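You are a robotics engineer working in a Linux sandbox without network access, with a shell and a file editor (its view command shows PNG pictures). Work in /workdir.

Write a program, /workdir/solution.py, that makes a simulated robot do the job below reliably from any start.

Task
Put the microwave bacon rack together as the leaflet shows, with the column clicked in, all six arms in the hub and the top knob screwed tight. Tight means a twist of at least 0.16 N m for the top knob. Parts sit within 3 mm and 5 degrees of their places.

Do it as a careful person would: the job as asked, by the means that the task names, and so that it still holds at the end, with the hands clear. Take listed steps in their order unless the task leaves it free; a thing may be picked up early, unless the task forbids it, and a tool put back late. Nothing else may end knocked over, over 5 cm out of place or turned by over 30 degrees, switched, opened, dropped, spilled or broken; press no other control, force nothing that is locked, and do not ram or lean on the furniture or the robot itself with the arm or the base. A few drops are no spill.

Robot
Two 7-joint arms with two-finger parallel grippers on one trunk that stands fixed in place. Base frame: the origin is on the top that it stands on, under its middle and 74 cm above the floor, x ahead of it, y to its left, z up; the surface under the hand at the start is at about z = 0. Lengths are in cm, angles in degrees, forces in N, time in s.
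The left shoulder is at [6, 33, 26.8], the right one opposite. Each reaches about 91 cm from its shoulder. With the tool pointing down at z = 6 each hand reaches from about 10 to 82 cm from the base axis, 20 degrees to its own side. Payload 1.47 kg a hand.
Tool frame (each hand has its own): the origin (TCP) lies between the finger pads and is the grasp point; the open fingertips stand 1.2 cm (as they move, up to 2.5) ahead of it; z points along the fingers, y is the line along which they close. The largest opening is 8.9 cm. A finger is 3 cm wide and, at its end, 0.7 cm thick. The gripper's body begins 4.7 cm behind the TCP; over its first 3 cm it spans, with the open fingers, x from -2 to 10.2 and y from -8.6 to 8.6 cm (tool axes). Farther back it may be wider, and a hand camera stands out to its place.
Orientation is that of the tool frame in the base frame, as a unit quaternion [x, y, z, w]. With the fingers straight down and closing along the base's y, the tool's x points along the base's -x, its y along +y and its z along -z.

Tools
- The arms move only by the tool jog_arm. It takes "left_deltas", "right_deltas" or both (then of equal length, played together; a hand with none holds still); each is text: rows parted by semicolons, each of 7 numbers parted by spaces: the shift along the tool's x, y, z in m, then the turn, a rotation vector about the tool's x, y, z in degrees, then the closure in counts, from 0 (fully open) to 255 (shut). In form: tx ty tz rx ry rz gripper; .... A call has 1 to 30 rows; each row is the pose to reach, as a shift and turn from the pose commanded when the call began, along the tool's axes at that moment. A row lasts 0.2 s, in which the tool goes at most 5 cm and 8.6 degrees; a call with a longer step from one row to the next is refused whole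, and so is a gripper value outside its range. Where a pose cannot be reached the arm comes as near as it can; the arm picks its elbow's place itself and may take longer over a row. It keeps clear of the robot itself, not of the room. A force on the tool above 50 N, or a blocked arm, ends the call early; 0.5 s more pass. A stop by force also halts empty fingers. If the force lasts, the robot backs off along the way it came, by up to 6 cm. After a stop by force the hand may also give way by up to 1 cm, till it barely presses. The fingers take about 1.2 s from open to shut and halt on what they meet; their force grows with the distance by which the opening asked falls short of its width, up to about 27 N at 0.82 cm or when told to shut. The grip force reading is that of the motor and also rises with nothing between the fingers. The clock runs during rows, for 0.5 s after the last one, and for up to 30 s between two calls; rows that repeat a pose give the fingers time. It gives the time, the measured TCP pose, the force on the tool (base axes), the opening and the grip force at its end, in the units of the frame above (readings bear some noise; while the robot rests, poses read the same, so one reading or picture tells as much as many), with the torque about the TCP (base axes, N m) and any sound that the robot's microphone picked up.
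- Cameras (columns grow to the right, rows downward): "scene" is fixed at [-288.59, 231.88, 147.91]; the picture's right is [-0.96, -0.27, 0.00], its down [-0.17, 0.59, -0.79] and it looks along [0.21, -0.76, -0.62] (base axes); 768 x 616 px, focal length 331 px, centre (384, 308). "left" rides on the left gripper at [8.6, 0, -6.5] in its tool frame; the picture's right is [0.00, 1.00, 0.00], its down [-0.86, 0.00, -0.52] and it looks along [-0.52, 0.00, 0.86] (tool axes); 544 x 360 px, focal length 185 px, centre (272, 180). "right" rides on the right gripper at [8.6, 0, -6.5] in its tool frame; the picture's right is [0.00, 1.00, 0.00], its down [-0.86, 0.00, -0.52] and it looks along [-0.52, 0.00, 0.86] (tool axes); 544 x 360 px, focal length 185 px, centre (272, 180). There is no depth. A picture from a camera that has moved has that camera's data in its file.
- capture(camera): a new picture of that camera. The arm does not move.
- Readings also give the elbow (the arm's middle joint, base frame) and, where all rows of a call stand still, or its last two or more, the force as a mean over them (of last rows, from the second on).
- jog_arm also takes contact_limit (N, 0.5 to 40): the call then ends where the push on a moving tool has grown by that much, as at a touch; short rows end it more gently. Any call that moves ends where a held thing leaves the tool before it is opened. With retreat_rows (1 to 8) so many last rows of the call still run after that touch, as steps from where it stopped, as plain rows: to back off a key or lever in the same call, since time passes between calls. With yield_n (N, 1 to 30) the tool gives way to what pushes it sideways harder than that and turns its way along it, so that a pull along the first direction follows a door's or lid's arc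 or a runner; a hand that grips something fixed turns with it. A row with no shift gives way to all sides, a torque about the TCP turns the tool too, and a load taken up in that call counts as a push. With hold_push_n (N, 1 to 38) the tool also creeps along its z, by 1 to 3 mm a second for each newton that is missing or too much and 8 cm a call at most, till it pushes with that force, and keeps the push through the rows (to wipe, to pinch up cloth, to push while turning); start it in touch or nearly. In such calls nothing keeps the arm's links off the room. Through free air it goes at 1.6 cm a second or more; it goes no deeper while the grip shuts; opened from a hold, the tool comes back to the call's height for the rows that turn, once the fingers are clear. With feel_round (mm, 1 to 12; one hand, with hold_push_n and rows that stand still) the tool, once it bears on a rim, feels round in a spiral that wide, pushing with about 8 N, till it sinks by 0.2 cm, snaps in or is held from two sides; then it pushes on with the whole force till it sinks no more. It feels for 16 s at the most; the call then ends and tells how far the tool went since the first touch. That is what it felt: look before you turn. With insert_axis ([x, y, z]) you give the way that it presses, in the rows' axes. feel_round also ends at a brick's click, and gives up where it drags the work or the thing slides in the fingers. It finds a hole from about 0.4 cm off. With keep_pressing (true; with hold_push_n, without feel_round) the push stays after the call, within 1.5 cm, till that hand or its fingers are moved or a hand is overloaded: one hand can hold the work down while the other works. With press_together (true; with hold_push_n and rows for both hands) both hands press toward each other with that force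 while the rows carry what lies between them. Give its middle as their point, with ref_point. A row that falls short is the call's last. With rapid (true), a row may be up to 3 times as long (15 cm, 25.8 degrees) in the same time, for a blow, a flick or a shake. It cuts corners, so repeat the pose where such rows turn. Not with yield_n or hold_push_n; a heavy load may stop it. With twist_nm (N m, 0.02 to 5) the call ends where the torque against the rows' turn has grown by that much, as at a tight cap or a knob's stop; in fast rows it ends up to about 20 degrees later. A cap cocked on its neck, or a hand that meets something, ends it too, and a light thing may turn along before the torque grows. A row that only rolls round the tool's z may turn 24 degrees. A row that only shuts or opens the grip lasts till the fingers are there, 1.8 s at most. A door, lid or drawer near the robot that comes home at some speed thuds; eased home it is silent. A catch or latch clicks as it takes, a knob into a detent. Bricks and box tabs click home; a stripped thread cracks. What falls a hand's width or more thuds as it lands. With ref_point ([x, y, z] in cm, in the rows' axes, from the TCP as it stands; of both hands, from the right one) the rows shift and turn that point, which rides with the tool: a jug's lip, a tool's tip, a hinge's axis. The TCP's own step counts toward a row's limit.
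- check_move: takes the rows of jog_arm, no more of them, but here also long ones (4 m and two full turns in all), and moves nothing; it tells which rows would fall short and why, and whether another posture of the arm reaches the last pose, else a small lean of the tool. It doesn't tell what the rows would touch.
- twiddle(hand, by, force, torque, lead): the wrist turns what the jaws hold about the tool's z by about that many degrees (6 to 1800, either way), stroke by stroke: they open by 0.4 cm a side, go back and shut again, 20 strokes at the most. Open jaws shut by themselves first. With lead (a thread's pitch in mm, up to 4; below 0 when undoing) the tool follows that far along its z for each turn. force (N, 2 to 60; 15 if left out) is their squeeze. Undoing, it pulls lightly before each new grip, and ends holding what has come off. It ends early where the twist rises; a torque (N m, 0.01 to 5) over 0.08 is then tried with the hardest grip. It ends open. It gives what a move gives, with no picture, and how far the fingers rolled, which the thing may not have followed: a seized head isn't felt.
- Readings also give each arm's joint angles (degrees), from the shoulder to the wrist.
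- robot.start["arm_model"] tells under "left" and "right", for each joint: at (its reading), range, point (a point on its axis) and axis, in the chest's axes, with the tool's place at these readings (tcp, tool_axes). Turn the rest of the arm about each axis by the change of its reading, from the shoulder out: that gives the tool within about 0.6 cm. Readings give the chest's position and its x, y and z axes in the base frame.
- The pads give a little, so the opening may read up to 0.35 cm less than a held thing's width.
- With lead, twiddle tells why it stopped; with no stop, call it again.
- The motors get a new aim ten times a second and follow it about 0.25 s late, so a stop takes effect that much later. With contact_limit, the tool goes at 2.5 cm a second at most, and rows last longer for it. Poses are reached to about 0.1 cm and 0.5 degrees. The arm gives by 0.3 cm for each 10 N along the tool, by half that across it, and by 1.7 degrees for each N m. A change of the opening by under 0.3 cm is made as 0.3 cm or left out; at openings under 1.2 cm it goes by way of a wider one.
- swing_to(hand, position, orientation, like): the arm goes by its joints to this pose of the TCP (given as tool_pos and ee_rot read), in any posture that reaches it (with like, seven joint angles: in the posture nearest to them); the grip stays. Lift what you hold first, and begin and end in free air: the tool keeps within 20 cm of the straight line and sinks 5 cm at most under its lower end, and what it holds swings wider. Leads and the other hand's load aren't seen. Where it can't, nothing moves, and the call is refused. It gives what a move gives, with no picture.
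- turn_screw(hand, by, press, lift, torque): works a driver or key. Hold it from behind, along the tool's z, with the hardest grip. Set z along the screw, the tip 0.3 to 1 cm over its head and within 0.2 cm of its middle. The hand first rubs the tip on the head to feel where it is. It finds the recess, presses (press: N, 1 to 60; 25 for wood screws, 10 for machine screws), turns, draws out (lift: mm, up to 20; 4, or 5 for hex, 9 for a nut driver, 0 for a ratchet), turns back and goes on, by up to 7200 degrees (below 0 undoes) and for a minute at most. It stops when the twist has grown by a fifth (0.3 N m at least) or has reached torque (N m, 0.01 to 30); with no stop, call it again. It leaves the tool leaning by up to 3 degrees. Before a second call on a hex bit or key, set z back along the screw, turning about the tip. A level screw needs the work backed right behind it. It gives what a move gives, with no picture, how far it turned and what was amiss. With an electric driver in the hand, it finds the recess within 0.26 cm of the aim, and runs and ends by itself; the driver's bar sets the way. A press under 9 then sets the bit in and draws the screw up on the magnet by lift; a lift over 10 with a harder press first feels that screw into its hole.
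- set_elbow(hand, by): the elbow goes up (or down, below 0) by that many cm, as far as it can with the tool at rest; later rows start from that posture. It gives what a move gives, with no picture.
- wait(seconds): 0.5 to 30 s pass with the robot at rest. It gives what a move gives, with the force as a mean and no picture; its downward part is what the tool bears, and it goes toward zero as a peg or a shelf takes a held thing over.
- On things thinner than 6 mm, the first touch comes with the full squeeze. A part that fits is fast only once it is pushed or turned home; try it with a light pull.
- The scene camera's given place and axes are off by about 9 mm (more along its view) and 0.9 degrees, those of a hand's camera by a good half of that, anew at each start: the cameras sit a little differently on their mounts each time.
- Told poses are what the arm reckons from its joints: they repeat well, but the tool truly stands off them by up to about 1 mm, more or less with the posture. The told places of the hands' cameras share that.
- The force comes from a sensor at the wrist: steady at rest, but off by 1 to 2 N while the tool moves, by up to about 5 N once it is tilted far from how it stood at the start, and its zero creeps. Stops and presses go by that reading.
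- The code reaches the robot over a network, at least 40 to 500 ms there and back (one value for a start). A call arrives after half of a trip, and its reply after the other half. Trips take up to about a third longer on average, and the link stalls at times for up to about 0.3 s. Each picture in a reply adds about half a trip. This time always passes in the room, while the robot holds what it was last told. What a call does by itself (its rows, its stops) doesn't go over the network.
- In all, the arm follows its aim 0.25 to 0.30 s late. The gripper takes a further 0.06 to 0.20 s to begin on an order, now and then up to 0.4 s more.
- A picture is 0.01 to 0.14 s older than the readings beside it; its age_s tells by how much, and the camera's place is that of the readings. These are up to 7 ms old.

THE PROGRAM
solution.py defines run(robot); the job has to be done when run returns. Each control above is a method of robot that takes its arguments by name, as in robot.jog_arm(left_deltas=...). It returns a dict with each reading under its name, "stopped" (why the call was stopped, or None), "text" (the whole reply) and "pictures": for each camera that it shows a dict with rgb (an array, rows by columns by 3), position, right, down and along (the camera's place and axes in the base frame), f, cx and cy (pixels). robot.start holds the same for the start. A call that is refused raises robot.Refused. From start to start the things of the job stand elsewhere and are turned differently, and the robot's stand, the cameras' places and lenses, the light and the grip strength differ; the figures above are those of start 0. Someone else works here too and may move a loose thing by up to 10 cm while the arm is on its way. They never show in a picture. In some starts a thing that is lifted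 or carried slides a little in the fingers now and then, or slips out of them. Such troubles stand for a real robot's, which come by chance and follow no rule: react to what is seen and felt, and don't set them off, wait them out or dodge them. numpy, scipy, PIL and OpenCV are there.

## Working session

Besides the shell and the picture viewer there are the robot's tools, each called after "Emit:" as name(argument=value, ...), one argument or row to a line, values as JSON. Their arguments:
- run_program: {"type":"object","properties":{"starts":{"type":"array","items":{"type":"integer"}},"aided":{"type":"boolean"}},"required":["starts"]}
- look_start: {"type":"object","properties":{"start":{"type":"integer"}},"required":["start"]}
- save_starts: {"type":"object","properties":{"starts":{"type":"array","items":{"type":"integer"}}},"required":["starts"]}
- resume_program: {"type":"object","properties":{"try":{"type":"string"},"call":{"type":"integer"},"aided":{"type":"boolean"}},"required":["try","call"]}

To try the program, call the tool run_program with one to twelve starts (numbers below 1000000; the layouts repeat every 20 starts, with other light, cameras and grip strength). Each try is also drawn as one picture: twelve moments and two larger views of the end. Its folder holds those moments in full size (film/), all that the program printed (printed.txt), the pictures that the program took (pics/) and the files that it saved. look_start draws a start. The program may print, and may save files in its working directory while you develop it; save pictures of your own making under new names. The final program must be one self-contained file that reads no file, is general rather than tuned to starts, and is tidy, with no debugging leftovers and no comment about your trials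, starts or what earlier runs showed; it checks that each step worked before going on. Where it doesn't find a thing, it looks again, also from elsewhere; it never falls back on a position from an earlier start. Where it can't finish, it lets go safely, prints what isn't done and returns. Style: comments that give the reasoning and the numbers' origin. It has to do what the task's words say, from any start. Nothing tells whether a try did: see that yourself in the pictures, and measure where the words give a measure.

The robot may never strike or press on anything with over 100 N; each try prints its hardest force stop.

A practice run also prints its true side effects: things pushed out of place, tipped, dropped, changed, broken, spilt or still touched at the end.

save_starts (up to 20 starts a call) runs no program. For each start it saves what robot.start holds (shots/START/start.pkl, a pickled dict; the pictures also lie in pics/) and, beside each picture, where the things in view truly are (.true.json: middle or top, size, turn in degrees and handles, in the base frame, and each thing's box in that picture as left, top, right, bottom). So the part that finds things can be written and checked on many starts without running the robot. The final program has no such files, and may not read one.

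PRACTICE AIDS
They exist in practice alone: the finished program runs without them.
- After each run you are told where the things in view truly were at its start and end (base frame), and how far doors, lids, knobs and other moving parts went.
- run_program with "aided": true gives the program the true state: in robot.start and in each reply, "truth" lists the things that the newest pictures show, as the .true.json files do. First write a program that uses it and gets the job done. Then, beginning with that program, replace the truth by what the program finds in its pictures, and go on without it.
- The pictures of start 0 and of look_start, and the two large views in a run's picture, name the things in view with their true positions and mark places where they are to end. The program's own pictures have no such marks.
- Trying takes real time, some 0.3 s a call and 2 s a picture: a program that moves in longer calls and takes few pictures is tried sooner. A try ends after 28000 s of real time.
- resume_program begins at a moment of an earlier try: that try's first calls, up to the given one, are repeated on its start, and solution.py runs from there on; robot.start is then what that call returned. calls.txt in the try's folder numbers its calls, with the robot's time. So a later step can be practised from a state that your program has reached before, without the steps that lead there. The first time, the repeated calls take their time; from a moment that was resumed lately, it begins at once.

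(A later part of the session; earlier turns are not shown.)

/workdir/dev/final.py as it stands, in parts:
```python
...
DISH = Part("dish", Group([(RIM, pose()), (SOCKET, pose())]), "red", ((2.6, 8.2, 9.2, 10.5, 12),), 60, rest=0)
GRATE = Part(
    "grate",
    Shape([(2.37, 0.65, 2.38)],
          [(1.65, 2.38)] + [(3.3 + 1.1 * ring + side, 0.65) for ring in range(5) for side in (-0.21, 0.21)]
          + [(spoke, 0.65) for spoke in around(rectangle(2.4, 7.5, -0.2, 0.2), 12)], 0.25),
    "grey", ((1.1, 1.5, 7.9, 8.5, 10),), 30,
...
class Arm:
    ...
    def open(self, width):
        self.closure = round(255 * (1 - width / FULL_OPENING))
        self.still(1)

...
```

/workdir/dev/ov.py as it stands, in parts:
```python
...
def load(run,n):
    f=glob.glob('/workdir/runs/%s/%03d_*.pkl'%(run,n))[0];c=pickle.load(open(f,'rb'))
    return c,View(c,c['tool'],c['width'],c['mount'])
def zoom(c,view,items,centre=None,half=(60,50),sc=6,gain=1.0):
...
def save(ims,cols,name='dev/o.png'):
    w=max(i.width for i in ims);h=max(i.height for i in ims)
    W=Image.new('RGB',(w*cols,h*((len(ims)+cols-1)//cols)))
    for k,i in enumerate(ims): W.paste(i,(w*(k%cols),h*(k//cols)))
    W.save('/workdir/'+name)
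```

```bash
cd /workdir; cat dev/f_arm.py; cat dev/f_log.py
```

```text
# ---------------------------------------------------------------- moving

FULL_OPENING = 8.88
WRIST = 24.7   # from the wrist's middle to the TCP


class Arm:
    """One arm of the robot, with its latest readings."""

    def __init__(self, robot, side):
        self.robot, self.side = robot, side
        start = robot.start
        model = start["arm_model"][side]
        chest = pose(start["chest position"], np.array(start["chest axes"]).T)
        self.home = np.array(model["at"], float)
        self.limits = np.array(model["range"], float)
        self.pivots = apply(chest, model["point"])
        self.axes = np.array(model["axis"]) @ chest[:3, :3].T
        self.axes /= np.linalg.norm(self.axes, axis=1)[:, None]
        self.home_tool = chest @ pose(model["tcp"], np.array(model["tool_axes"]).T)
        self.closure, self.clicked = 0, False
        self.note(start)

    def note(self, reply):
        def reading(name):
            return np.array(reply[f"{self.side}_{name}"], float)
        self.tool = pose(reading("tool_pos"), Rotation.from_quat(reading("ee_rot")).as_matrix())
        self.joints, self.force, self.torque = reading("joint angles"), reading("contact_force"), reading("ft_torque")
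        self.width, self.stopped = float(reading("width")), reply.get("stopped")
        self.clicked |= any(line.startswith("heard") and ("snap" in line or "click" in line)
                            for line in reply.get("text", "").splitlines())

    def forward(self, joints):
        """The tool's frame and the joints' pivots and axes at these angles."""
        frame, pivots, axes = np.eye(4), [], []
        for pivot, axis, angle in zip(self.pivots, self.axes, joints - self.home):
            pivots.append(apply(frame, pivot))
            axes.append(frame[:3, :3] @ axis)
            frame = frame @ nudge([0, 0, 0, *axis * angle], pivot)
        return frame @ self.home_tool, np.array(pivots), np.array(axes)

    def bearing(self, place):
        return math.degrees(math.atan2(*(place[:2] - self.pivots[0, :2])[::-1]))

    def reach(self, place):
        return np.linalg.norm(place[:2] - self.pivots[0, :2])

    def easy_heading(self, place):
        """With the camera on the far side, the wrist's roll is in the middle of its range."""
        return self.bearing(place) + 180

    def solve(self, tool, lean):
        """Joint angles for a tool pose, with the elbow so many cm beside the arm's upright plane; or None."""
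        bearing = self.bearing(tool[:3, 3] - WRIST * tool[:3, 2])
        beside = turn(UP * bearing)[:, 1]
        joints = np.array([-bearing, -12, 0, 125, 0, 60, wrap(heading_of(tool) - bearing - 180)])
        for _ in range(80):  # damped Newton steps; 30 cm weigh as much as one radian
            now, pivots, axes = self.forward(joints)
            error = np.r_[(tool - now)[:3, 3] / 30, np.radians(turn_vector(tool[:3, :3] @ now[:3, :3].T)),
                          (lean - (pivots[3] - pivots[0]) @ beside) / 30]
            if np.abs(error).max() < 2e-4:
                if abs(wrap(joints[2])) > 90:  # the same posture, with the upper arm not rolled over
                    joints[:3] = joints[0] + 180, -joints[1], joints[2] + 180
                joints[[0, 2, 6]] = wrap(joints[[0, 2, 6]])
                return joints
            elbow = np.cross(axes, pivots[3] - pivots) @ beside * (np.arange(7) < 3)
            jacobian = np.c_[np.cross(axes, now[:3, 3] - pivots) / 30, axes, elbow / 30].T
            step = np.linalg.solve(jacobian.T @ jacobian + 1e-3 * np.eye(7), jacobian.T @ error)
            joints += np.degrees(step * min(1, 0.3 / np.abs(step).max()))
        return None

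    def posture(self, tool):
        """The most upright posture that leaves every joint, above all the wrist's roll, some room; or None."""
        best, most = None, 0
        for lean in (0, 4, -4, 8, -8, 12, -12, 16, -16):
            joints = self.solve(tool, lean)
            if joints is not None:
                room = np.minimum(joints - self.limits[:, 0], self.limits[:, 1] - joints)
                room = min(room[6] - 8, room.min())
                if room > 8:
                    return joints
                if room > most:
                    best, most = joints, room
        return best

    def swing(self, joints, tool=None):
        tool = self.forward(np.array(joints, float))[0] if tool is None else tool
        self.note(self.robot.swing_to(hand=self.side, position=tool[:3, 3].tolist(),
                                      orientation=Rotation.from_matrix(tool[:3, :3]).as_quat().tolist(),
                                      like=[float(angle) for angle in joints]))

    def dip(self, joints):
        """How far the tool would sink under its lower end in a swing to these angles."""
        heights = [self.forward(way)[0][2, 3] for way in np.linspace(self.joints, joints, 9)]
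        return min(heights[0], heights[-1]) - min(heights)

    def swing_level(self, joints, tool):
        """From or to a leaning posture a swing may dip or be refused; then it goes by the upright ones at both ends."""
        if self.dip(joints) < 1:
            with suppress(self.robot.Refused):
                return self.swing(joints, tool)
        for end, roll in ((self.tool, self.joints[6]), (tool, joints[6])):
            straight = self.solve(end, 0)
            if straight is not None:
                self.swing([*straight[:6], roll])
        self.swing(joints, tool)

    def send(self, steps, **options):
        """One jog; each step is a shift (cm) and a turn in the tool's axes."""
        rows = "; ".join(" ".join(f"{value:.5f}" for value in (*shift / 100, *spin)) + f" {self.closure}"
                         for shift, spin in steps)
        self.note(self.robot.jog_arm(**{self.side + "_deltas": rows}, **options))

    def move(self, goal, step=4.5, rest=1, **options):
        """Straight to the goal, in rows within the limits of 5 cm and 8.6 degrees, with rows of rest at the end."""
        for _ in range(5):
            change = inverse(self.tool) @ goal
            shift, angles = change[:3, 3], turn_vector(change[:3, :3])
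            count = max(1, math.ceil(np.linalg.norm(shift) / step), math.ceil(np.linalg.norm(angles) / 8))
            parts = [min(1, k / count) for k in range(1, count + rest + 1)]
            self.send([(shift * part, angles * part) for part in parts[:30]], **options)
            if count <= 30 or self.stopped:
                return

    def miss(self, goal):
        return np.linalg.norm((goal - self.tool)[:3, 3])

    def settle(self, goal):
        """One move ends within about 1 mm of its goal; a few more bring that to 0.3 mm."""
        for _ in range(4):
            self.move(goal)
            if self.stopped or self.miss(goal) < 0.03:
                return

    def roll(self, angle, step=23.0, **options):
        count = math.ceil(abs(angle) / step)
        self.send([(np.zeros(3), UP * angle * k / count) for k in range(1, count + 1)], **options)

    def still(self, rows, **options):
        self.send([(np.zeros(3), np.zeros(3))] * rows, **options)

    def press(self, newtons, rows, **options):
        """Pushes straight down, however the tool leans."""
        self.still(rows, hold_push_n=newtons, insert_axis=(-self.tool[2, :3]).tolist(), **options)

    def unload(self, zero):
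        """Takes a push off again (the arm gives 0.3 mm a newton), or the hand would jump as it opens."""
        for _ in range(3):
            push = self.force[2] - zero
            if push < 2.5:
                return
            self.send([(self.tool[2, :3] * 0.03 * push, np.zeros(3))] * 2)

    def open(self, width):
        self.closure = round(255 * (1 - width / FULL_OPENING))
        self.still(1)

    def shut(self):
        self.open(0)




import pickle,builtins,time as _t
np.set_printoptions(precision=2,suppress=True,linewidth=190)
def log(*a):
    with open('log.txt','a') as f: builtins.print(*a,file=f)
def fm(x):
    if isinstance(x,np.ndarray) and x.shape==(4,4): return '<%.2f %.2f %.2f y%.1f t%.1f>'%(*x[:3,3],yaw_of(x) if x[2,2]>0 else heading_of(x),np.degrees(np.arccos(min(1,abs(x[2,2])))))
    if isinstance(x,Part): return x.name
    if isinstance(x,(View,Shape,Group,Job,Arm)): return ''
    if isinstance(x,np.ndarray) and x.size>9: return '..'
    if isinstance(x,(list,tuple)): return '('+' '.join(filter(None,map(fm,x[:7])))+')'
    if isinstance(x,(float,np.floating)): return '%.2f'%x
    return str(x)
DEPTH=[0];SHOT=[0];J=[None]
def trace(owner,name,after=None,head=False):
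    fn=getattr(owner,name) if owner else globals()[name]
    def w(*a,**k):
        if head: log(' '*DEPTH[0]+'>'+name,fm(a))
        DEPTH[0]+=1
        try: r=fn(*a,**k)
        except Exception as e:
            DEPTH[0]-=1;log(' '*DEPTH[0]+'!'+name,repr(e));raise
        DEPTH[0]-=1
        if not head: log(' '*DEPTH[0]+name,fm(a),k or '','->',fm(r),after(a[0]) if after else '')
        return r
    setattr(owner,name,w) if owner else globals().__setitem__(name,w)
def st(a):
    a=getattr(a,'arm',a);return '%s F%s T%.2f w%.2f %s'%(fm(a.tool),a.force.round(1),a.torque[2],a.width,'STOP' if a.stopped else '')
_look=Job.look
def look(self):
    r=self.robot.capture(camera='left');c=dict(r['pictures']['left']);c['rgb']=np.array(c['rgb']);import inspect
    name=inspect.stack()[1].function;c.update(name=name,tool=self.arm.tool.copy(),width=self.arm.width,truth=r.get('truth'),mount=self.mount,rack=self.rack,twist=self.twist,grip=self.grip,held=self.held and self.held.name)
    pickle.dump(c,open('%03d_%s.pkl'%(SHOT[0],name),'wb'));log(' '*DEPTH[0]+'pic %d'%SHOT[0]);SHOT[0]+=1
    return View(c,self.arm.tool,self.arm.width,self.mount)
Job.look=look
_note=Arm.note
def note(self,reply):
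    _note(self,reply)
    for l in reply.get('text','').splitlines():
        if l.startswith('heard') or (l.startswith('stopped') and 'as much as was asked' not in l and 'torque grew' not in l) or 'first touch' in l: log('   TEXT',l[:200])
Arm.note=note
for n in('fit','centre_hub','tighten','search','find_rack_again','turn_hub','withdraw'): trace(Job,n,head=True)
for n in('take','square_up','lower','stroke','line_up'): trace(Job,n,st)
for n in('inspect','sight_knob'): trace(Job,n,lambda j:'twist %.1f'%j.twist)
trace(Arm,'press',st)
_dip=Arm.dip
def dip(self,j):
    d=_dip(self,j)
    if d>0.7: log('   DIP %.1f'%d,self.joints,j)
    return d
Arm.dip=dip
for n in('in_hand','calibrate','find'): trace(None,n)
_measure=measure
def measure(views,shape,guess,span,yaws=(0,)):
    r=_measure(views,shape,guess,span,yaws)
    if len(views)==1: log(' '*DEPTH[0]+'measure',fm(r[0]),'moved %.2f %.1f fit %.2f'%(apart(r[0],guess),yaw_of(inverse(guess)@r[0]),r[1]))
    return r
```

```bash
cd /workdir; sed -n 1,330p dev/f_job.py
```

```text
# ---------------------------------------------------------------- the job

HIGH = 28      # TCP height for crossing the table: what hangs in the hand then clears the column's tip (20.8)
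TOUCH = 4      # N; twice what the wrist's sensor is off while it moves
SLIDE = 0.8    # a part that stops less than this over its seat has only slid in the fingers; every rim lies higher
SURE = 0.35    # a fit under this is what chance edges give
TIGHT = 0.27   # N m: the 0.16 asked for, the thread's friction (0.03) and a margin for the sensor
# Places (x, y, heading) from which the camera, 30 cm up, takes in the table; then others, from other sides.
LOOKOUTS = (((33, 20, 180), (30, 42, 180), (28, -8, 200)),
            ((40, 48, 200), (40, 15, 160), (36, -14, 160), (28, 55, 250), (22, -16, 120)))


class Job:
    def __init__(self, robot):
        self.robot, self.arm, self.mount = robot, Arm(robot, "left"), MOUNT
        self.waiting = {}                      # part: frames at which such parts were last seen
        self.rack = None                       # the dish's frame
        self.placed = [(DISH, pose())]         # what the rack holds, with the frames in it
        self.twist = 0.0                       # the hub's turn on the column, where it has 6 degrees of play each way
        self.held = self.grip = self.taken_at = None

    # -- getting about

    def check_grip(self):
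        if self.held and self.arm.width < self.held.width - 0.5:
            part, self.held = self.held, None
            raise Lost(f"the {part.name} has left the fingers")

    def go(self, goal, **options):
        self.arm.move(goal, **options)
        if self.arm.stopped:
            self.arm.still(3)  # if a part has dropped out, the fingers need a moment to show it
        self.check_grip()
        if self.arm.miss(goal) > 1:
            raise Trouble(f"the hand stopped {self.arm.miss(goal):.1f} cm short of {goal[:3, 3].round(1)}")

    def rise(self):
        """Up to the crossing height. Beyond 64 cm the arm reaches that high only by drawing in."""
        arm = self.arm
        if arm.tool[2, 3] < HIGH - 1:
            beyond = max(0, arm.reach(arm.tool[:3, 3]) - 64)
            if beyond and arm.tool[2, 3] < 11:
                self.go(at_height(arm.tool, 11))
            self.go(shifted(at_height(arm.tool, HIGH), -beyond * turn(UP * arm.bearing(arm.tool[:3, 3]))[:, 0]))

    def travel(self, goal):
        """Swings over to the goal, or as near as the arm reaches, in a posture with room to work in."""
        arm = self.arm
        self.rise()
        for short in range(0, 16, 2):
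            near = shifted(goal, -short * turn(UP * arm.bearing(goal[:3, 3]))[:, 0])
            joints = arm.posture(near)
            if joints is not None:
                arm.swing_level(joints, near)
                return self.go(near)
        raise Trouble(f"the arm does not reach {goal[:3, 3].round(1)}")

    def look(self):
        picture = self.robot.capture(camera="left")["pictures"]["left"]
        return View(picture, self.arm.tool, self.arm.width, self.mount)

    def survey(self, lookouts):
        views = []
        for x, y, heading in lookouts:
            self.travel(hand_down([x, y, HIGH + 2 + (self.held is COLUMN) * 8], heading))
            views.append(self.look())
        return views

    def search(self, part, count=1):
        for lookouts in 2 * LOOKOUTS:
            frames = find(self.survey(lookouts), part, count)
            if frames:
                return frames
        raise Trouble(f"no {part.name} is to be seen standing on the table")

    # -- the rack

    def members(self, wanted):
        return [(part.shape, upright(self.twist * (part in (HUB, ARM))) @ frame)
                for part, frame in self.placed if wanted(part.name)]

    def sight_rack(self, view, names, span):
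        """Measures the rack by the parts named, with the others in the way; tells whether they were there."""
        known = view.blockers
        view.blockers = known + [(shape, self.rack @ frame) for shape, frame in self.members(lambda name: name not in names)]
        by_hub = names == ARM.meets
        frame, fit = measure([view], Group(self.members(lambda name: name in names)), self.rack, span,
                             about(8, 1) if by_hub else [0])
        view.blockers = known
        if fit < SURE or apart(frame, self.rack) > 1:
            return False
        self.twist += by_hub * yaw_of(inverse(self.rack) @ frame)
        self.rack = upright(yaw_of(self.rack), frame[:3, 3])
        return True

    def find_rack_again(self):
        """The rack has been moved: its colour gives the place, all that it holds gives the turn."""
        place = self.search(DISH)[0][:3, 3]
        self.travel(hand_down(place + UP * self.arm.tool[2, 3], self.arm.easy_heading(place)))
        view = self.look()
        dish, _ = measure([view], RIM, upright(yaw_of(self.rack), place), 0.8)
        yaws = about(180 if any(part is ARM for part, _ in self.placed) else 30, 1.5)
        self.rack, _ = measure([view], Group(self.members(lambda name: True)), dish, 0.1, yaws)

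    def seat(self, part, pocket=0):
        return self.rack @ upright(60 * pocket + self.twist * (part is ARM)) @ pose(part.seat)

    # -- the steps

    def prepare(self):
        """Clears the right arm away, finds the parts and learns how the camera sits."""
        right = Arm(self.robot, "right")
        right.swing([12, -10, 0, 110, 0, 60, -90])  # up over its own side first, then out
        right.swing([30, -10, 0, 40, 0, 60, -90])
        if right.stopped:
            raise Trouble("the right arm could not be moved out of the way")
        for lookouts in 2 * LOOKOUTS:
            views = self.survey(lookouts)
            (dish, score), = spot(views, DISH, 1)  # by colour alone: outlines don't fit until the mount is known
            if score > 0.3:
                self.rack = dish
                close = self.circle(dish)
                in_sight = [view for view in views if len(view.edges(RIM, dish)[0]) > 60]
                change, self.rack, fit = calibrate(close + in_sight, dish)
                if fit > SURE:  # else it has been moved between two pictures
                    self.mount = MOUNT @ change
                    for view in views:
                        view.camera = view.tool @ self.mount
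                    self.waiting = {part: find(views, part, 6 if part is ARM else 1)
                                    for part in (GRATE, COLUMN, HUB, ARM, SHIELD, KNOB)}
                    return
        raise Trouble("the dish is not to be seen")

    def circle(self, dish):
        """Pictures of the dish from all sides and from three heights, which tell the mount's shift from its tilt."""
        place, views = dish[:3, 3], []
        for z, side in ((HIGH, -120), (16, -120), (HIGH, 120), (16, 120), (16, 0)):
            goal = hand_down(place + UP * z, self.arm.easy_heading(place) + side)
            (self.travel if z == HIGH else self.go)(goal)
            views.append(self.look())
        self.go(shifted(self.grasp(GRATE, dish), UP * 4))  # near enough to see how the socket's hexagon is turned
        return views + [self.look()]

    def grasp(self, part, frame):
        """The tool's frame for taking a part."""
        arm, place = self.arm, apply(frame, part.pinch)
        heading = arm.easy_heading(place)
        if part is ARM:
            heading = yaw_of(frame)  # the camera then looks at the peg
        if part is COLUMN:
            heading += wrap(yaw_of(frame) + 30 - heading, 60)  # the pads on two flats
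        # Low down, the elbow can't fold enough to bring the wrist within 23.5 cm of the shoulder: the hand leans.
        # The grate is also set down low, so it needs the lean there too.
        reach = min(arm.reach(place), arm.reach(self.rack[:3, 3]) if part is GRATE else math.inf)
        lean = max(0, 23.5 - reach) / WRIST * (place[2] < 8)
        tool = hand_down(place + UP * 1.5 * lean, heading, math.degrees(math.asin(lean)))  # a tip's corner dips by 1.5
        return shifted(tool, -PINCH * tool[:3, 2])

    def sight(self, part, frame):
        view = self.look()
        frame, fit = measure([view], part.shape, frame, 3, all_yaws(part))
        if not view.shows(part, frame, fit):
            raise Lost(f"the {part.name} is no longer at {frame[:2, 3].round(1)}")
        return frame

    def take(self, part, frame):
        """Closes in on a part, looking again at each stage, and grips it."""
        arm = self.arm
        self.travel(at_height(self.grasp(part, frame), max(HIGH, frame[2, 3] + 12)))
        arm.open(part.opening)
        for _ in range(4):
            seen = self.sight(part, frame)
            goal, moved, frame = self.grasp(part, seen), apart(seen, frame), seen
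            if arm.tool[2, 3] < goal[2, 3] + 9 and moved < 0.5:
                break
            self.go(shifted(goal, UP * (8 if part is COLUMN else 5)))  # the tips just over the part
        self.go(shifted(goal, UP * 0.3), contact_limit=2 * TOUCH, rest=0)
        arm.settle(goal)
        arm.shut()
        if part is COLUMN:
            self.square_up()
        if abs(arm.width - part.width) > 0.4:
            arm.open(part.opening)
            raise Lost(f"the fingers did not close on the {part.name}")
        # The pads have centred the part and turned its flats to them; it still stands at its known height.
        if part in (ARM, COLUMN):
            frame = frame @ upright(wrap(heading_of(arm.tool) + 30 * (part is COLUMN) - yaw_of(frame), 60))
        seen, _ = measure([self.look()], part.shape, frame, 0.3, about(5, 1) if part in (GRATE, HUB) else [0])
        if part is ARM:  # from this near, an error in the hand's height looks like a shift along the arm
            seen = seen @ pose([(inverse(seen) @ frame)[0, 3], 0, 0])
        self.held, self.grip, self.taken_at = part, inverse(arm.tool) @ seen, arm.tool

    def square_up(self):
        """The column's hexagon is too faint to give its turn well; held on its corners, it reads too wide."""
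        arm, way = self.arm, 1
        for _ in range(4):
            before = arm.width
            if not COLUMN.width + 0.05 < before < 1.8:
                break
            arm.open(2.4)
            off = 30 - math.degrees(math.acos(min(1, before / (COLUMN.width / math.cos(math.pi / 6)))))
            arm.roll(way * min(off, 15), 5)
            arm.shut()
            way *= -1 if arm.width > before - 0.02 else 1

    def aim(self, part, pocket, held):
        """The tool's frame with the held part in its seat; of the part's like turns, the easiest for the wrist."""
        seat = self.seat(part, pocket)
        if part is not ARM:
            wanted = wrap(self.arm.easy_heading(seat[:3, 3]) - heading_of(seat @ inverse(held)))
            seat = seat @ upright(wanted - (wrap(wanted, part.period) if part.period else 0))
        return seat @ inverse(held)

    def look_past(self, part, span):
        """One picture of both the held part and the rack: the part's frame in the tool's, or None if the rack has gone."""
        view = self.look()
        held = in_hand(view, part, self.grip)
        view.blockers.append((part.shape, view.tool @ held))
        return held if self.sight_rack(view, part.meets, span) else None

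    def line_up(self, part, pocket):
        """Brings the held part just over its seat and gives the tool's frame for it seated."""
        for _ in range(3):
            goal = self.aim(part, pocket, self.grip)
            self.travel(at_height(goal, max(HIGH, goal[2, 3] + part.lead + 3)))
            held = self.look_past(part, 3)
            if held is not None:
                self.go(shifted(self.aim(part, pocket, held), UP * (part.lead + 1.2)))
                held = self.look_past(part, 0.4)
            if held is not None:
                goal = self.aim(part, pocket, held)
                self.arm.settle(shifted(goal, UP * (part.lead + 0.3)))
                return goal
            self.find_rack_again()
        raise Trouble("the rack is not to be made out")

    def lower(self, goal):
        """Down at 1 cm a second; gives the height left. Where a chamfer pushes the part aside, the hand follows."""
        arm, zero = self.arm, self.arm.force
        for _ in range(6):
            arm.move(at_height(arm.tool, goal[2, 3] - 0.4), step=0.2, rest=0, contact_limit=TOUCH)
            self.check_grip()
            if arm.tool[2, 3] < goal[2, 3] + 0.3:
                break
            arm.press(1.5 * TOUCH, 4)
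            *aside, push = arm.force - zero
            if math.hypot(*aside) > 1:
                arm.move(shifted(arm.tool, 0.07 * np.r_[aside, 0] / math.hypot(*aside)))
            elif push > TOUCH:
                break
        return arm.tool[2, 3] - goal[2, 3]

    def insert(self, part, pocket):
        arm = self.arm
        for attempt in range(5):
            goal = self.line_up(part, pocket)
            zero, arm.clicked = arm.force[2], False
            left = self.lower(goal)
            if attempt and left > SLIDE:  # a second look did not help either
                arm.press(2 * TOUCH, 5, feel_round=3)
                arm.unload(zero)
                left = self.lower(goal)
            home = left < SLIDE
            if home and part is COLUMN:
                for newtons in (24, 30, 36):  # push fits take up to 30 N
                    if not arm.clicked:
                        arm.press(newtons, 8)
                home = arm.clicked
            arm.unload(zero)
            if home:
                return
            self.go(at_height(arm.tool, goal[2, 3] + part.lead + 1.2))
        raise Trouble(f"the {part.name} does not go home")

    def release(self):
        part, self.held = self.held, None
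        self.arm.open(part.opening)
        self.go(shifted(self.arm.tool, UP * 6))

    def inspect(self, part, pocket):
        """Where the part stands on the line over its seat, and how high over it."""
        view = self.look()
        if not self.sight_rack(view, ("dish",) if part is not ARM else part.meets, 0.6):
            self.sight_rack(view, part.meets, 0.6)
        view.blockers += [(shape, self.rack @ frame) for shape, frame in self.members(lambda name: name == "column")]
        seat = self.seat(part, pocket) @ (DROOP if part is ARM else pose())
        yaws = about(8, 1) if part in (GRATE, HUB) else [0]
        frame = scan([view], part.shape, turned(seat, yaws), grid([0], [0], np.arange(-0.1, part.lead + 0.3, 0.05)))
        frame, fit = refine([view], part.shape, frame, (0.1, 0.1, 0.4, 0, 0, 3 * (len(yaws) > 1)))
        if not view.shows(part, frame, fit):
            raise Lost(f"the {part.name} is not in its place")
        return frame, frame[2, 3] - seat[2, 3]

    def fit(self, part, pocket=0):
        """Fetches a part and seats it; one that has got away is looked for, one that sits high is seated anew."""
        frame, trouble = self.waiting[part].pop(0) if self.waiting[part] else None, None
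        for _ in range(4):
            try:
                if frame is None:
                    frame, *self.waiting[part] = self.search(part, 6 if part is ARM else 1)
                self.take(part, frame)
                try:
                    self.insert(part, pocket)
                    self.release()
                except Lost:  # it may have dropped into its seat
                    self.arm.open(part.opening)
                    self.travel(at_height(self.aim(part, pocket, self.grip), HIGH + 2))
                frame, height = self.inspect(part, pocket)
            except Lost as lost:
                frame, trouble = None, lost
                continue
            if self.arm.clicked if part is COLUMN else height < 0.3:  # seen from above, a column's height is vague
                in_rack = inverse(self.rack) @ frame
                if part is HUB:
                    self.twist = wrap(yaw_of(in_rack), 60)
                nominal = upright(60 * pocket) @ pose(part.seat) @ (DROOP if part is ARM else pose())
                self.placed.append((part, in_rack if part is GRATE else nominal))
                return
            trouble = Trouble(f"the {part.name} stays {height:.1f} cm over its seat")
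        raise trouble

    def centre_hub(self):
        """Putting the arms in turns the hub within its play; 3.5 degrees would shift an arm's middle by 3 mm."""
        arm, grate = self.arm, dict(self.placed)[GRATE]
        for attempt in range(4):
            place = self.rack[:3, 3]
            self.travel(hand_down(place + UP * HIGH, arm.easy_heading(place)))
            view = self.look()
            if not self.sight_rack(view, ARM.meets, 3):
                self.find_rack_again()
```

```bash
cd /workdir; sed -n 331,900p dev/f_job.py
```

```text
                continue
            for part, frame in self.placed:
                if part is ARM:
                    coloured, area = view.paint(ARM, self.rack @ upright(self.twist) @ frame)
                    if coloured < 0.4 * area:
                        raise Trouble("an arm has come out of the hub")
            # The dish may have turned a little too; the grate's spokes show that.
            view.blockers += [(shape, self.rack @ frame) for shape, frame in self.members(lambda name: name != "grate")]
            seen, _ = measure([view], GRATE.shape, self.rack @ grate, 0.3, about(10, 1))
            slip = yaw_of(inverse(self.rack @ grate) @ seen)
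            self.rack, self.twist = self.rack @ upright(slip), self.twist - slip
            if abs(self.twist) < 1 + 0.5 * attempt:
                return
            pocket = round(wrap(arm.easy_heading(place) - yaw_of(self.rack)) / 60)
            self.turn_hub(self.seat(ARM, pocket) @ DROOP)
        raise Trouble(f"the hub stays turned by {self.twist:.0f} degrees")

    def turn_hub(self, handle):
        arm, goal = self.arm, self.grasp(ARM, handle)
        self.go(shifted(goal, UP * 6))
        arm.open(ARM.opening)
        self.go(shifted(goal, UP * 0.3), contact_limit=2 * TOUCH, rest=0)
        arm.settle(goal)
        arm.shut()
        arm.settle(self.rack @ upright(-self.twist) @ inverse(self.rack) @ arm.tool)
        arm.open(ARM.opening)
        self.twist = 0.0

    def sight_knob(self):
        place = self.rack[:3, 3]
        self.travel(hand_down(place + UP * 30, self.arm.easy_heading(place)))
        view = self.look()
        if not self.sight_rack(view, KNOB.meets, 3):
            self.find_rack_again()
            return None
        frame = scan([view], KNOB.shape, [self.seat(KNOB)], grid([0], [0], np.arange(-1.2, 0.6, 0.05)))
        frame, fit = refine([view], KNOB.shape, frame, (0.05, 0.05, 0.4, 0, 0, 0))
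        if fit < SURE:
            raise Trouble("the knob has come off the column")
        return frame

    def stroke(self, z, sense, step):
        """Grips the knob at this height and turns it by 300 degrees or till it resists; tells whether it is tight.

        The push of 12 N keeps the dish from turning along and lets the hand follow the thread.
        """
        arm, place = self.arm, self.rack[:3, 3]
        start = hand_down(place + UP * z, arm.easy_heading(place) + 150 * sense)
        for part_way in (0, 150 * sense):  # by way of the middle, as the wrist can't go round the back
            self.go(hand_down(place + UP * max(z, min(arm.tool[2, 3], z + 6)), arm.easy_heading(place) + part_way), rest=0)
        arm.settle(start)
        zero = arm.force[2]
        arm.shut()
        if abs(arm.width - KNOB.width) > 0.4:
            arm.open(KNOB.opening)
            raise Trouble("the fingers did not close on the knob")
        arm.still(3, hold_push_n=12)
        idle = arm.torque[2]
        arm.roll(300 * sense, step, hold_push_n=12, **({"twist_nm": 0.12} if sense > 0 else {}))
        if arm.stopped and sense > 0:
            for _ in range(20):  # it stiffens by about 0.05 N m in each of these steps
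                if arm.torque[2] - idle > TIGHT:
                    break
                arm.roll(4, 2, hold_push_n=12)
        tight = arm.torque[2] - idle > TIGHT
        arm.unload(zero)
        arm.open(KNOB.opening)
        return tight

    def tighten(self):
        grip_height = KNOB.pinch[2] + PINCH + 0.05
        for _ in range(4):
            knob = self.sight_knob()
            if knob is None:
                continue
            z = min(knob[2, 3], KNOB.seat[2]) + grip_height
            bottom = KNOB.seat[2] - THREAD + grip_height
            for _ in range(10):
                near_end = z < bottom + 0.25  # slower then, as the stop comes 0.25 s late
                tight = self.stroke(z, 1, 12 if near_end else 23)
                if tight:
                    break
                z = max(bottom, z - LEAD * 300 / 360)
            knob = self.sight_knob()
            if tight and knob is not None:
                if knob[2, 3] < KNOB.seat[2] - THREAD + 0.35:
                    return
                for _ in range(2):  # tight but high: it has run on askew, so it is undone and started anew
                    self.stroke(z, -1, 12)
        raise Trouble("the knob does not come tight on the shield")

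    def withdraw(self):
        """Leaves nothing in the hand and the hand clear; a part still held goes back to where it was taken."""
        if self.held:
            self.travel(at_height(self.taken_at, HIGH))
            self.go(shifted(self.taken_at, UP * 4))
            self.lower(self.taken_at)
            self.release()
        self.rise()


def run(robot):
    job = Job(robot)
    steps = [("finding the parts", job.prepare)]
    steps += [(f"the {part.name}", partial(job.fit, part)) for part in (GRATE, COLUMN, HUB)]
    # Opposite pockets follow each other, as the loose hub would tip under arms on one side.
    steps += [(f"arm {k + 1}", partial(job.fit, ARM, pocket)) for k, pocket in enumerate((0, 3, 1, 4, 2, 5))]
    steps += [("centring the hub", job.centre_hub)]
    steps += [(f"the {part.name}", partial(job.fit, part)) for part in (SHIELD, KNOB)]
    steps += [("tightening the knob", job.tighten)]
    try:
        while steps:
            steps[0][1]()
            steps.pop(0)
        print("The rack is together and the knob is tight.")
    except (Trouble, robot.Refused) as trouble:
        print(f"Stopped: {trouble}. Not done: {', '.join(name for name, _ in steps)}.")
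    try:
        job.withdraw()
    except (Trouble, robot.Refused) as trouble:
        print(f"The hand could not be taken clear: {trouble}.")
```

```bash
cd /workdir; ls runs | tail -20; cat dev/ov.py; cat dev/m.py; cat dev/odd.py; cat dev/sub.py; head -40 runs/025_start42/log.txt
```

```text
024_start31
024_start32
024_start33
024_start34
024_start35
024_start36
024_start37
024_start38
025_start37
025_start39
025_start40
025_start41
025_start42
025_start43
025_start44
025_start45
025_start46
025_start47
025_start48
025_start49
import sys,pickle,glob,numpy as np,cv2
exec(open('/workdir/dev/final.py').read())
from PIL import Image, ImageDraw
np.set_printoptions(precision=2,suppress=True,linewidth=190)
PARTS={p.name:p for p in (DISH,GRATE,COLUMN,HUB,ARM,SHIELD,KNOB)}
def fm(x): return '<%.2f %.2f %.2f y%.1f t%.1f>'%(*x[:3,3],yaw_of(x) if x[2,2]>0 else heading_of(x),np.degrees(np.arccos(min(1,abs(x[2,2])))))
def load(run,n):
    f=glob.glob('/workdir/runs/%s/%03d_*.pkl'%(run,n))[0];c=pickle.load(open(f,'rb'))
    return c,View(c,c['tool'],c['width'],c['mount'])
def zoom(c,view,items,centre=None,half=(60,50),sc=6,gain=1.0):
    if centre is None: centre=np.vstack([view.edges(s,f)[1] for s,f,*_ in items[:1]]).mean(0)
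    x0,y0=int(centre[0]-half[0]),int(centre[1]-half[1])
    rgb=np.clip((c['rgb']/255.)**(1/gain)*255,0,255).astype(np.uint8)
    im=Image.fromarray(rgb).crop((x0,y0,x0+2*half[0],y0+2*half[1])).resize((2*half[0]*sc,2*half[1]*sc),Image.BICUBIC)
    d=ImageDraw.Draw(im)
    for k,(s,f) in enumerate(items):
        for p in view.edges(s,f)[1]:
            x,y=(p[0]-x0+.5)*sc,(p[1]-y0+.5)*sc
            d.ellipse((x-1,y-1,x+1,y+1),fill=[(0,255,0),(0,160,255),(255,255,0),(255,0,255)][k%4])
    return im.rotate(180)
def save(ims,cols,name='dev/o.png'):
    w=max(i.width for i in ims);h=max(i.height for i in ims)
    W=Image.new('RGB',(w*cols,h*((len(ims)+cols-1)//cols)))
    for k,i in enumerate(ims): W.paste(i,(w*(k%cols),h*(k//cols)))
    W.save('/workdir/'+name)
import sys,glob,pickle
from PIL import Image, ImageDraw
# m.py cols scale crop(0/1) files(pkl)...
cols=int(sys.argv[1]);sc=float(sys.argv[2]);crop=int(sys.argv[3]);fs=sys.argv[4:]
ims=[]
for f in fs:
    im=Image.fromarray(pickle.load(open(f,'rb'))['rgb']).rotate(180)
    if crop: im=im.crop((272-crop,70,272+crop,340))
    im=im.resize((int(im.width*sc),int(im.height*sc)),Image.LANCZOS)
    ImageDraw.Draw(im).text((3,3),f.split('start')[-1][:-4],fill=(255,255,0))
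    ims.append(im)
w=max(i.width for i in ims);h=max(i.height for i in ims)
W=Image.new('RGB',(w*cols,h*((len(ims)+cols-1)//cols)))
for k,i in enumerate(ims): W.paste(i,(w*(k%cols),h*(k//cols)))
W.save('dev/m0.png')
import sys,re,glob
for d in sys.argv[1:]:
    L=open(d+'/log.txt').read().splitlines()
    print('==',d,len(L),L[-1] if L else '')
    fit=''
    cnt={}
    for i,l in enumerate(L):
        s=l.strip()
        if s.startswith('>'): fit=s; cnt={}
        k=s.split(' ')[0]
        cnt[k]=cnt.get(k,0)+1
        odd=False
        if s.startswith('!') or s.startswith('>search') or s.startswith('>find_rack') or s.startswith('>turn_hub') or s.startswith('DIP'): odd=True
        if s.startswith('TEXT') and 'snap' not in s: odd=True
        if k in('take','line_up','lower','inspect','calibrate') and cnt[k]>1: odd=True
        if k=='press' and 'column' not in fit: odd=True
        if k=='press' and cnt[k]>1: odd=True
        m=re.search(r'moved (\S+) (\S+) fit (\S+)',s)
        if m and (float(m[1])>0.75 or float(m[3])<0.42): odd=True
        m=re.search(r'^lower.*-> (\S+)',s)
        if m and abs(float(m[1]))>0.25: odd=True
        m=re.search(r'^inspect.*> (\S+)\) twist (\S+)',s)
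        if m and (float(m[1])>0.22 or (float(m[1])<-0.2 and 'arm' not in fit) or abs(float(m[2]))>3): odd=True
        if odd: print('  %d %s | %s'%(i,fit,s[:190]))
def sub(f,a,b):
    s=open('/workdir/dev/'+f).read(); assert s.count(a)==1,(f,a,s.count(a)); open('/workdir/dev/'+f,'w').write(s.replace(a,b))
def between(f,a,b,new):
    s=open('/workdir/dev/'+f).read(); i=s.index(a); j=s.index(b,i); open('/workdir/dev/'+f,'w').write(s[:i]+new+s[j:])
pic 0
pic 1
pic 2
pic 3
pic 4
pic 5
pic 6
pic 7
pic 8
calibrate (() <37.25 20.50 0.00 y0.0 t0.0>)  -> (<0.14 0.37 0.81 y0.2 t0.6> <36.53 19.86 0.00 y-0.6 t0.0> 0.76) 
find (() grate 1)  -> (<36.13 53.73 0.45 y0.1 t0.0>) 
find (() column 1)  -> (<41.00 38.98 0.45 y-29.6 t0.0>) 
find (() hub 1)  -> (<30.53 39.69 0.45 y30.0 t0.0>) 
find (() arm 6)  -> (<38.96 -18.61 0.45 y-93.8 t0.0> <34.96 -18.28 0.45 y-94.1 t0.0> <30.97 -18.01 0.45 y-94.0 t0.0> <22.99 -17.52 0.45 y-94.2 t0.0> <42.95 -18.81 0.45 y-93.2 t0.0> <26.98 -17.77 0.45 y-93.9 t0.0>) 
find (() shield 1)  -> (<33.91 -3.89 0.45 y0.0 t0.0>) 
find (() knob 1)  -> (<23.38 46.45 0.45 y0.0 t0.0>) 
>fit (grate)
  pic 9
  measure <36.17 53.72 0.45 y0.0 t0.0> moved 0.04 -0.1 fit 0.83
  pic 10
  measure <36.08 53.69 0.45 y0.0 t0.0> moved 0.10 0.0 fit 0.79
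  pic 11
  measure <36.02 53.73 0.45 y-0.1 t0.0> moved 0.08 -0.1 fit 0.67
 take (grate <36.13 53.73 0.45 y0.1 t0.0>)  -> None <36.00 53.68 3.93 y-145.7 t0.1> F[-0.3 -0.1  0.1] T0.00 w4.69 
  pic 12
  in_hand (grate <0.04 -0.02 3.48 y-145.6 t0.1>)  -> <0.06 -0.03 3.46 y-145.6 t0.1> 
  measure <36.45 19.92 0.00 y-0.6 t0.0> moved 0.10 0.0 fit 0.26
  >find_rack_again ()
   >search (dish)
    pic 13
    pic 14
    pic 15
    find (() dish 1)  -> (<36.54 19.87 0.00 y-29.9 t0.0>) 
   pic 16
   measure <36.46 19.88 0.00 y-0.6 t0.0> moved 0.08 0.0 fit 0.49
   measure <36.49 19.86 0.00 y12.8 t0.0> moved 0.04 13.4 fit 0.50
  pic 17
  in_hand (grate <0.04 -0.02 3.48 y-145.6 t0.1>)  -> <0.04 -0.03 3.47 y-142.0 t0.2> 
  measure <36.63 19.85 0.00 y12.8 t0.0> moved 0.13 -0.0 fit 0.43
  pic 18
```

```bash
cd /workdir; head -60 runs/025_start49/log.txt; echo; head -24 runs/025_start43/log.txt; echo; head -22 runs/025_start44/log.txt; grep -h calibrate runs/02[1-5]_start*/log.txt | awk '{print $(NF)}' | tr '\n' ' '
```

```text
pic 0
pic 1
pic 2
pic 3
pic 4
pic 5
pic 6
pic 7
pic 8
calibrate (() <29.00 18.50 0.00 y0.0 t0.0>)  -> (<-0.39 0.53 -0.10 y0.1 t0.6> <28.15 19.21 0.00 y-0.6 t0.0> 0.05) 
pic 9
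pic 10
pic 11
pic 12
pic 13
pic 14
pic 15
pic 16
pic 17
pic 18
pic 19
calibrate (() <34.75 13.00 0.00 y0.0 t0.0>)  -> (<-0.37 0.56 -0.06 y0.2 t0.6> <34.16 13.80 0.00 y0.7 t0.0> 0.70) 
find (() grate 1)  -> (<30.24 51.85 0.45 y-1.2 t0.0>) 
find (() column 1)  -> (<34.93 37.16 0.45 y27.1 t0.0>) 
find (() hub 1)  -> (<24.39 38.04 0.45 y28.6 t0.0>) 
find (() arm 6)  -> (<18.11 -19.61 0.45 y-93.6 t0.0> <38.05 -20.83 0.45 y-93.3 t0.0> <26.09 -20.08 0.45 y-93.5 t0.0> <22.08 -19.87 0.45 y-93.3 t0.0> <34.06 -20.59 0.45 y-93.8 t0.0> <30.09 -20.35 0.45 y-93.7 t0.0>) 
find (() shield 1)  -> (<28.99 -5.98 0.45 y0.0 t0.0>) 
find (() knob 1)  -> (<17.40 44.99 0.45 y0.0 t0.0>) 
>fit (grate)
  pic 20
  measure <30.24 51.85 0.45 y-1.1 t0.0> moved 0.00 0.1 fit 0.72
  pic 21
  measure <30.26 51.84 0.45 y-1.0 t0.0> moved 0.03 0.0 fit 0.73
  pic 22
  measure <30.25 51.84 0.45 y-1.0 t0.0> moved 0.02 -0.0 fit 0.67
 take (grate <30.24 51.85 0.45 y-1.2 t0.0>)  -> None <30.27 51.88 3.86 y-142.1 t0.2> F[ 0.1 -0.1  0.1] T-0.01 w4.65 
  pic 23
  in_hand (grate <-0.03 0.02 3.41 y-141.0 t0.2>)  -> <-0.02 0.00 3.42 y-141.1 t0.1> 
  measure <31.74 12.74 0.00 y0.7 t0.0> moved 2.64 0.0 fit 0.30
  >find_rack_again ()
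   >search (dish)
    pic 24
    pic 25
    pic 26
    find (() dish 1)  -> (<34.13 13.80 0.00 y-5.5 t0.0>) 
   pic 27
   measure <34.15 13.76 0.00 y0.7 t0.0> moved 0.04 0.0 fit 0.62
   measure <34.14 13.76 0.00 y2.1 t0.0> moved 0.01 1.4 fit 0.57
  pic 28
  in_hand (grate <-0.03 0.02 3.41 y-141.0 t0.2>)  -> <-0.02 0.02 3.57 y-135.6 t0.1> 
  measure <34.58 13.14 0.00 y2.1 t0.0> moved 0.76 0.0 fit 0.30
  >find_rack_again ()
   >search (dish)
    pic 29
    pic 30
    pic 31
    find (() dish 1)  -> (<34.19 13.81 0.00 y-5.6 t0.0>) 
   pic 32
   measure <34.17 13.76 0.00 y2.1 t0.0> moved 0.05 0.0 fit 0.59
   measure <34.17 13.78 0.00 y-5.4 t0.0> moved 0.02 -7.5 fit 0.56

pic 0
pic 1
pic 2
pic 3
pic 4
pic 5
pic 6
pic 7
pic 8
calibrate (() <31.25 19.75 0.00 y0.0 t0.0>)  -> (<-0.41 -0.46 -1.42 y0.2 t0.7> <31.40 20.09 0.00 y-22.0 t0.0> 0.07) 
pic 9
pic 10
pic 11
pic 12
pic 13
pic 14
pic 15
pic 16
pic 17
pic 18
pic 19
calibrate (() <23.50 16.50 0.00 y0.0 t0.0>)  -> (<-0.47 -0.31 -1.42 y0.5 t0.5> <23.39 16.42 0.00 y35.3 t0.0> 0.49) 
find (() grate 1)  -> (<30.78 53.20 0.45 y-1.2 t0.0>) 
find (() column 1)  -> (<35.37 38.36 0.45 y-24.3 t0.0>) 

pic 0
pic 1
pic 2
pic 3
pic 4
pic 5
pic 6
pic 7
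pic 8
calibrate (() <27.25 24.50 0.00 y0.0 t0.0>)  -> (<-0.34 0.43 0.81 y-0.2 t0.4> <26.51 24.61 0.00 y-16.2 t0.0> 0.54) 
find (() grate 1)  -> (<36.00 58.80 0.45 y0.2 t0.0>) 
find (() column 1)  -> (<40.94 44.04 0.45 y29.5 t0.0>) 
find (() hub 1)  -> (<30.45 44.73 0.45 y30.2 t0.0>) 
find (() arm 6)  -> (<27.14 -18.11 0.45 y-86.1 t0.0> <35.08 -17.38 0.45 y-85.8 t0.0> <43.11 -17.00 0.45 y-85.8 t0.0> <39.10 -17.52 0.45 y-85.0 t0.0> <23.16 -18.37 0.45 y-86.2 t0.0> <31.14 -17.76 0.45 y-85.7 t0.0>) 
find (() shield 1)  -> (<31.98 -3.34 0.45 y0.0 t0.0>) 
find (() knob 1)  -> (<23.26 51.48 0.45 y0.0 t0.0>) 
>fit (grate)
  pic 9
  measure <36.05 58.69 0.45 y0.0 t0.0> moved 0.11 -0.2 fit 0.93
  pic 10
  measure <36.02 58.67 0.45 y0.2 t0.0> moved 0.04 0.2 fit 0.83
  pic 11
0.91) 0.85) 0.93) 0.80) 0.92) 0.73) 0.86) 0.85) 0.80) 0.63) 0.75) 0.79) 0.79) 0.78) 0.83) 0.86) 0.92) 0.91) 0.76) 0.84) 0.70) 0.78) 0.71) 0.70) 0.76) 0.07) 0.49) 0.54) 0.73) 0.66) 0.72) 0.73) 0.05) 0.70) 
```

```bash
cd /workdir; export OMP_NUM_THREADS=1 OPENBLAS_NUM_THREADS=1; cat > dev/s1.py <<'E'
exec(open('/workdir/dev/ov.py').read())
ims=[]
for run,n in (('025_start42',12),('025_start49',23),('025_start42',17),('025_start49',28)):
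    c,v=load(run,n)
    held=c['grip'];v.blockers.append((GRATE.shape,v.tool@held))
    ims.append(zoom(c,v,[(DISH.shape,c['rack'])],half=(100,80),sc=4))
save(ims,2)
E
python dev/s1.py
```

```text
(no output)
```

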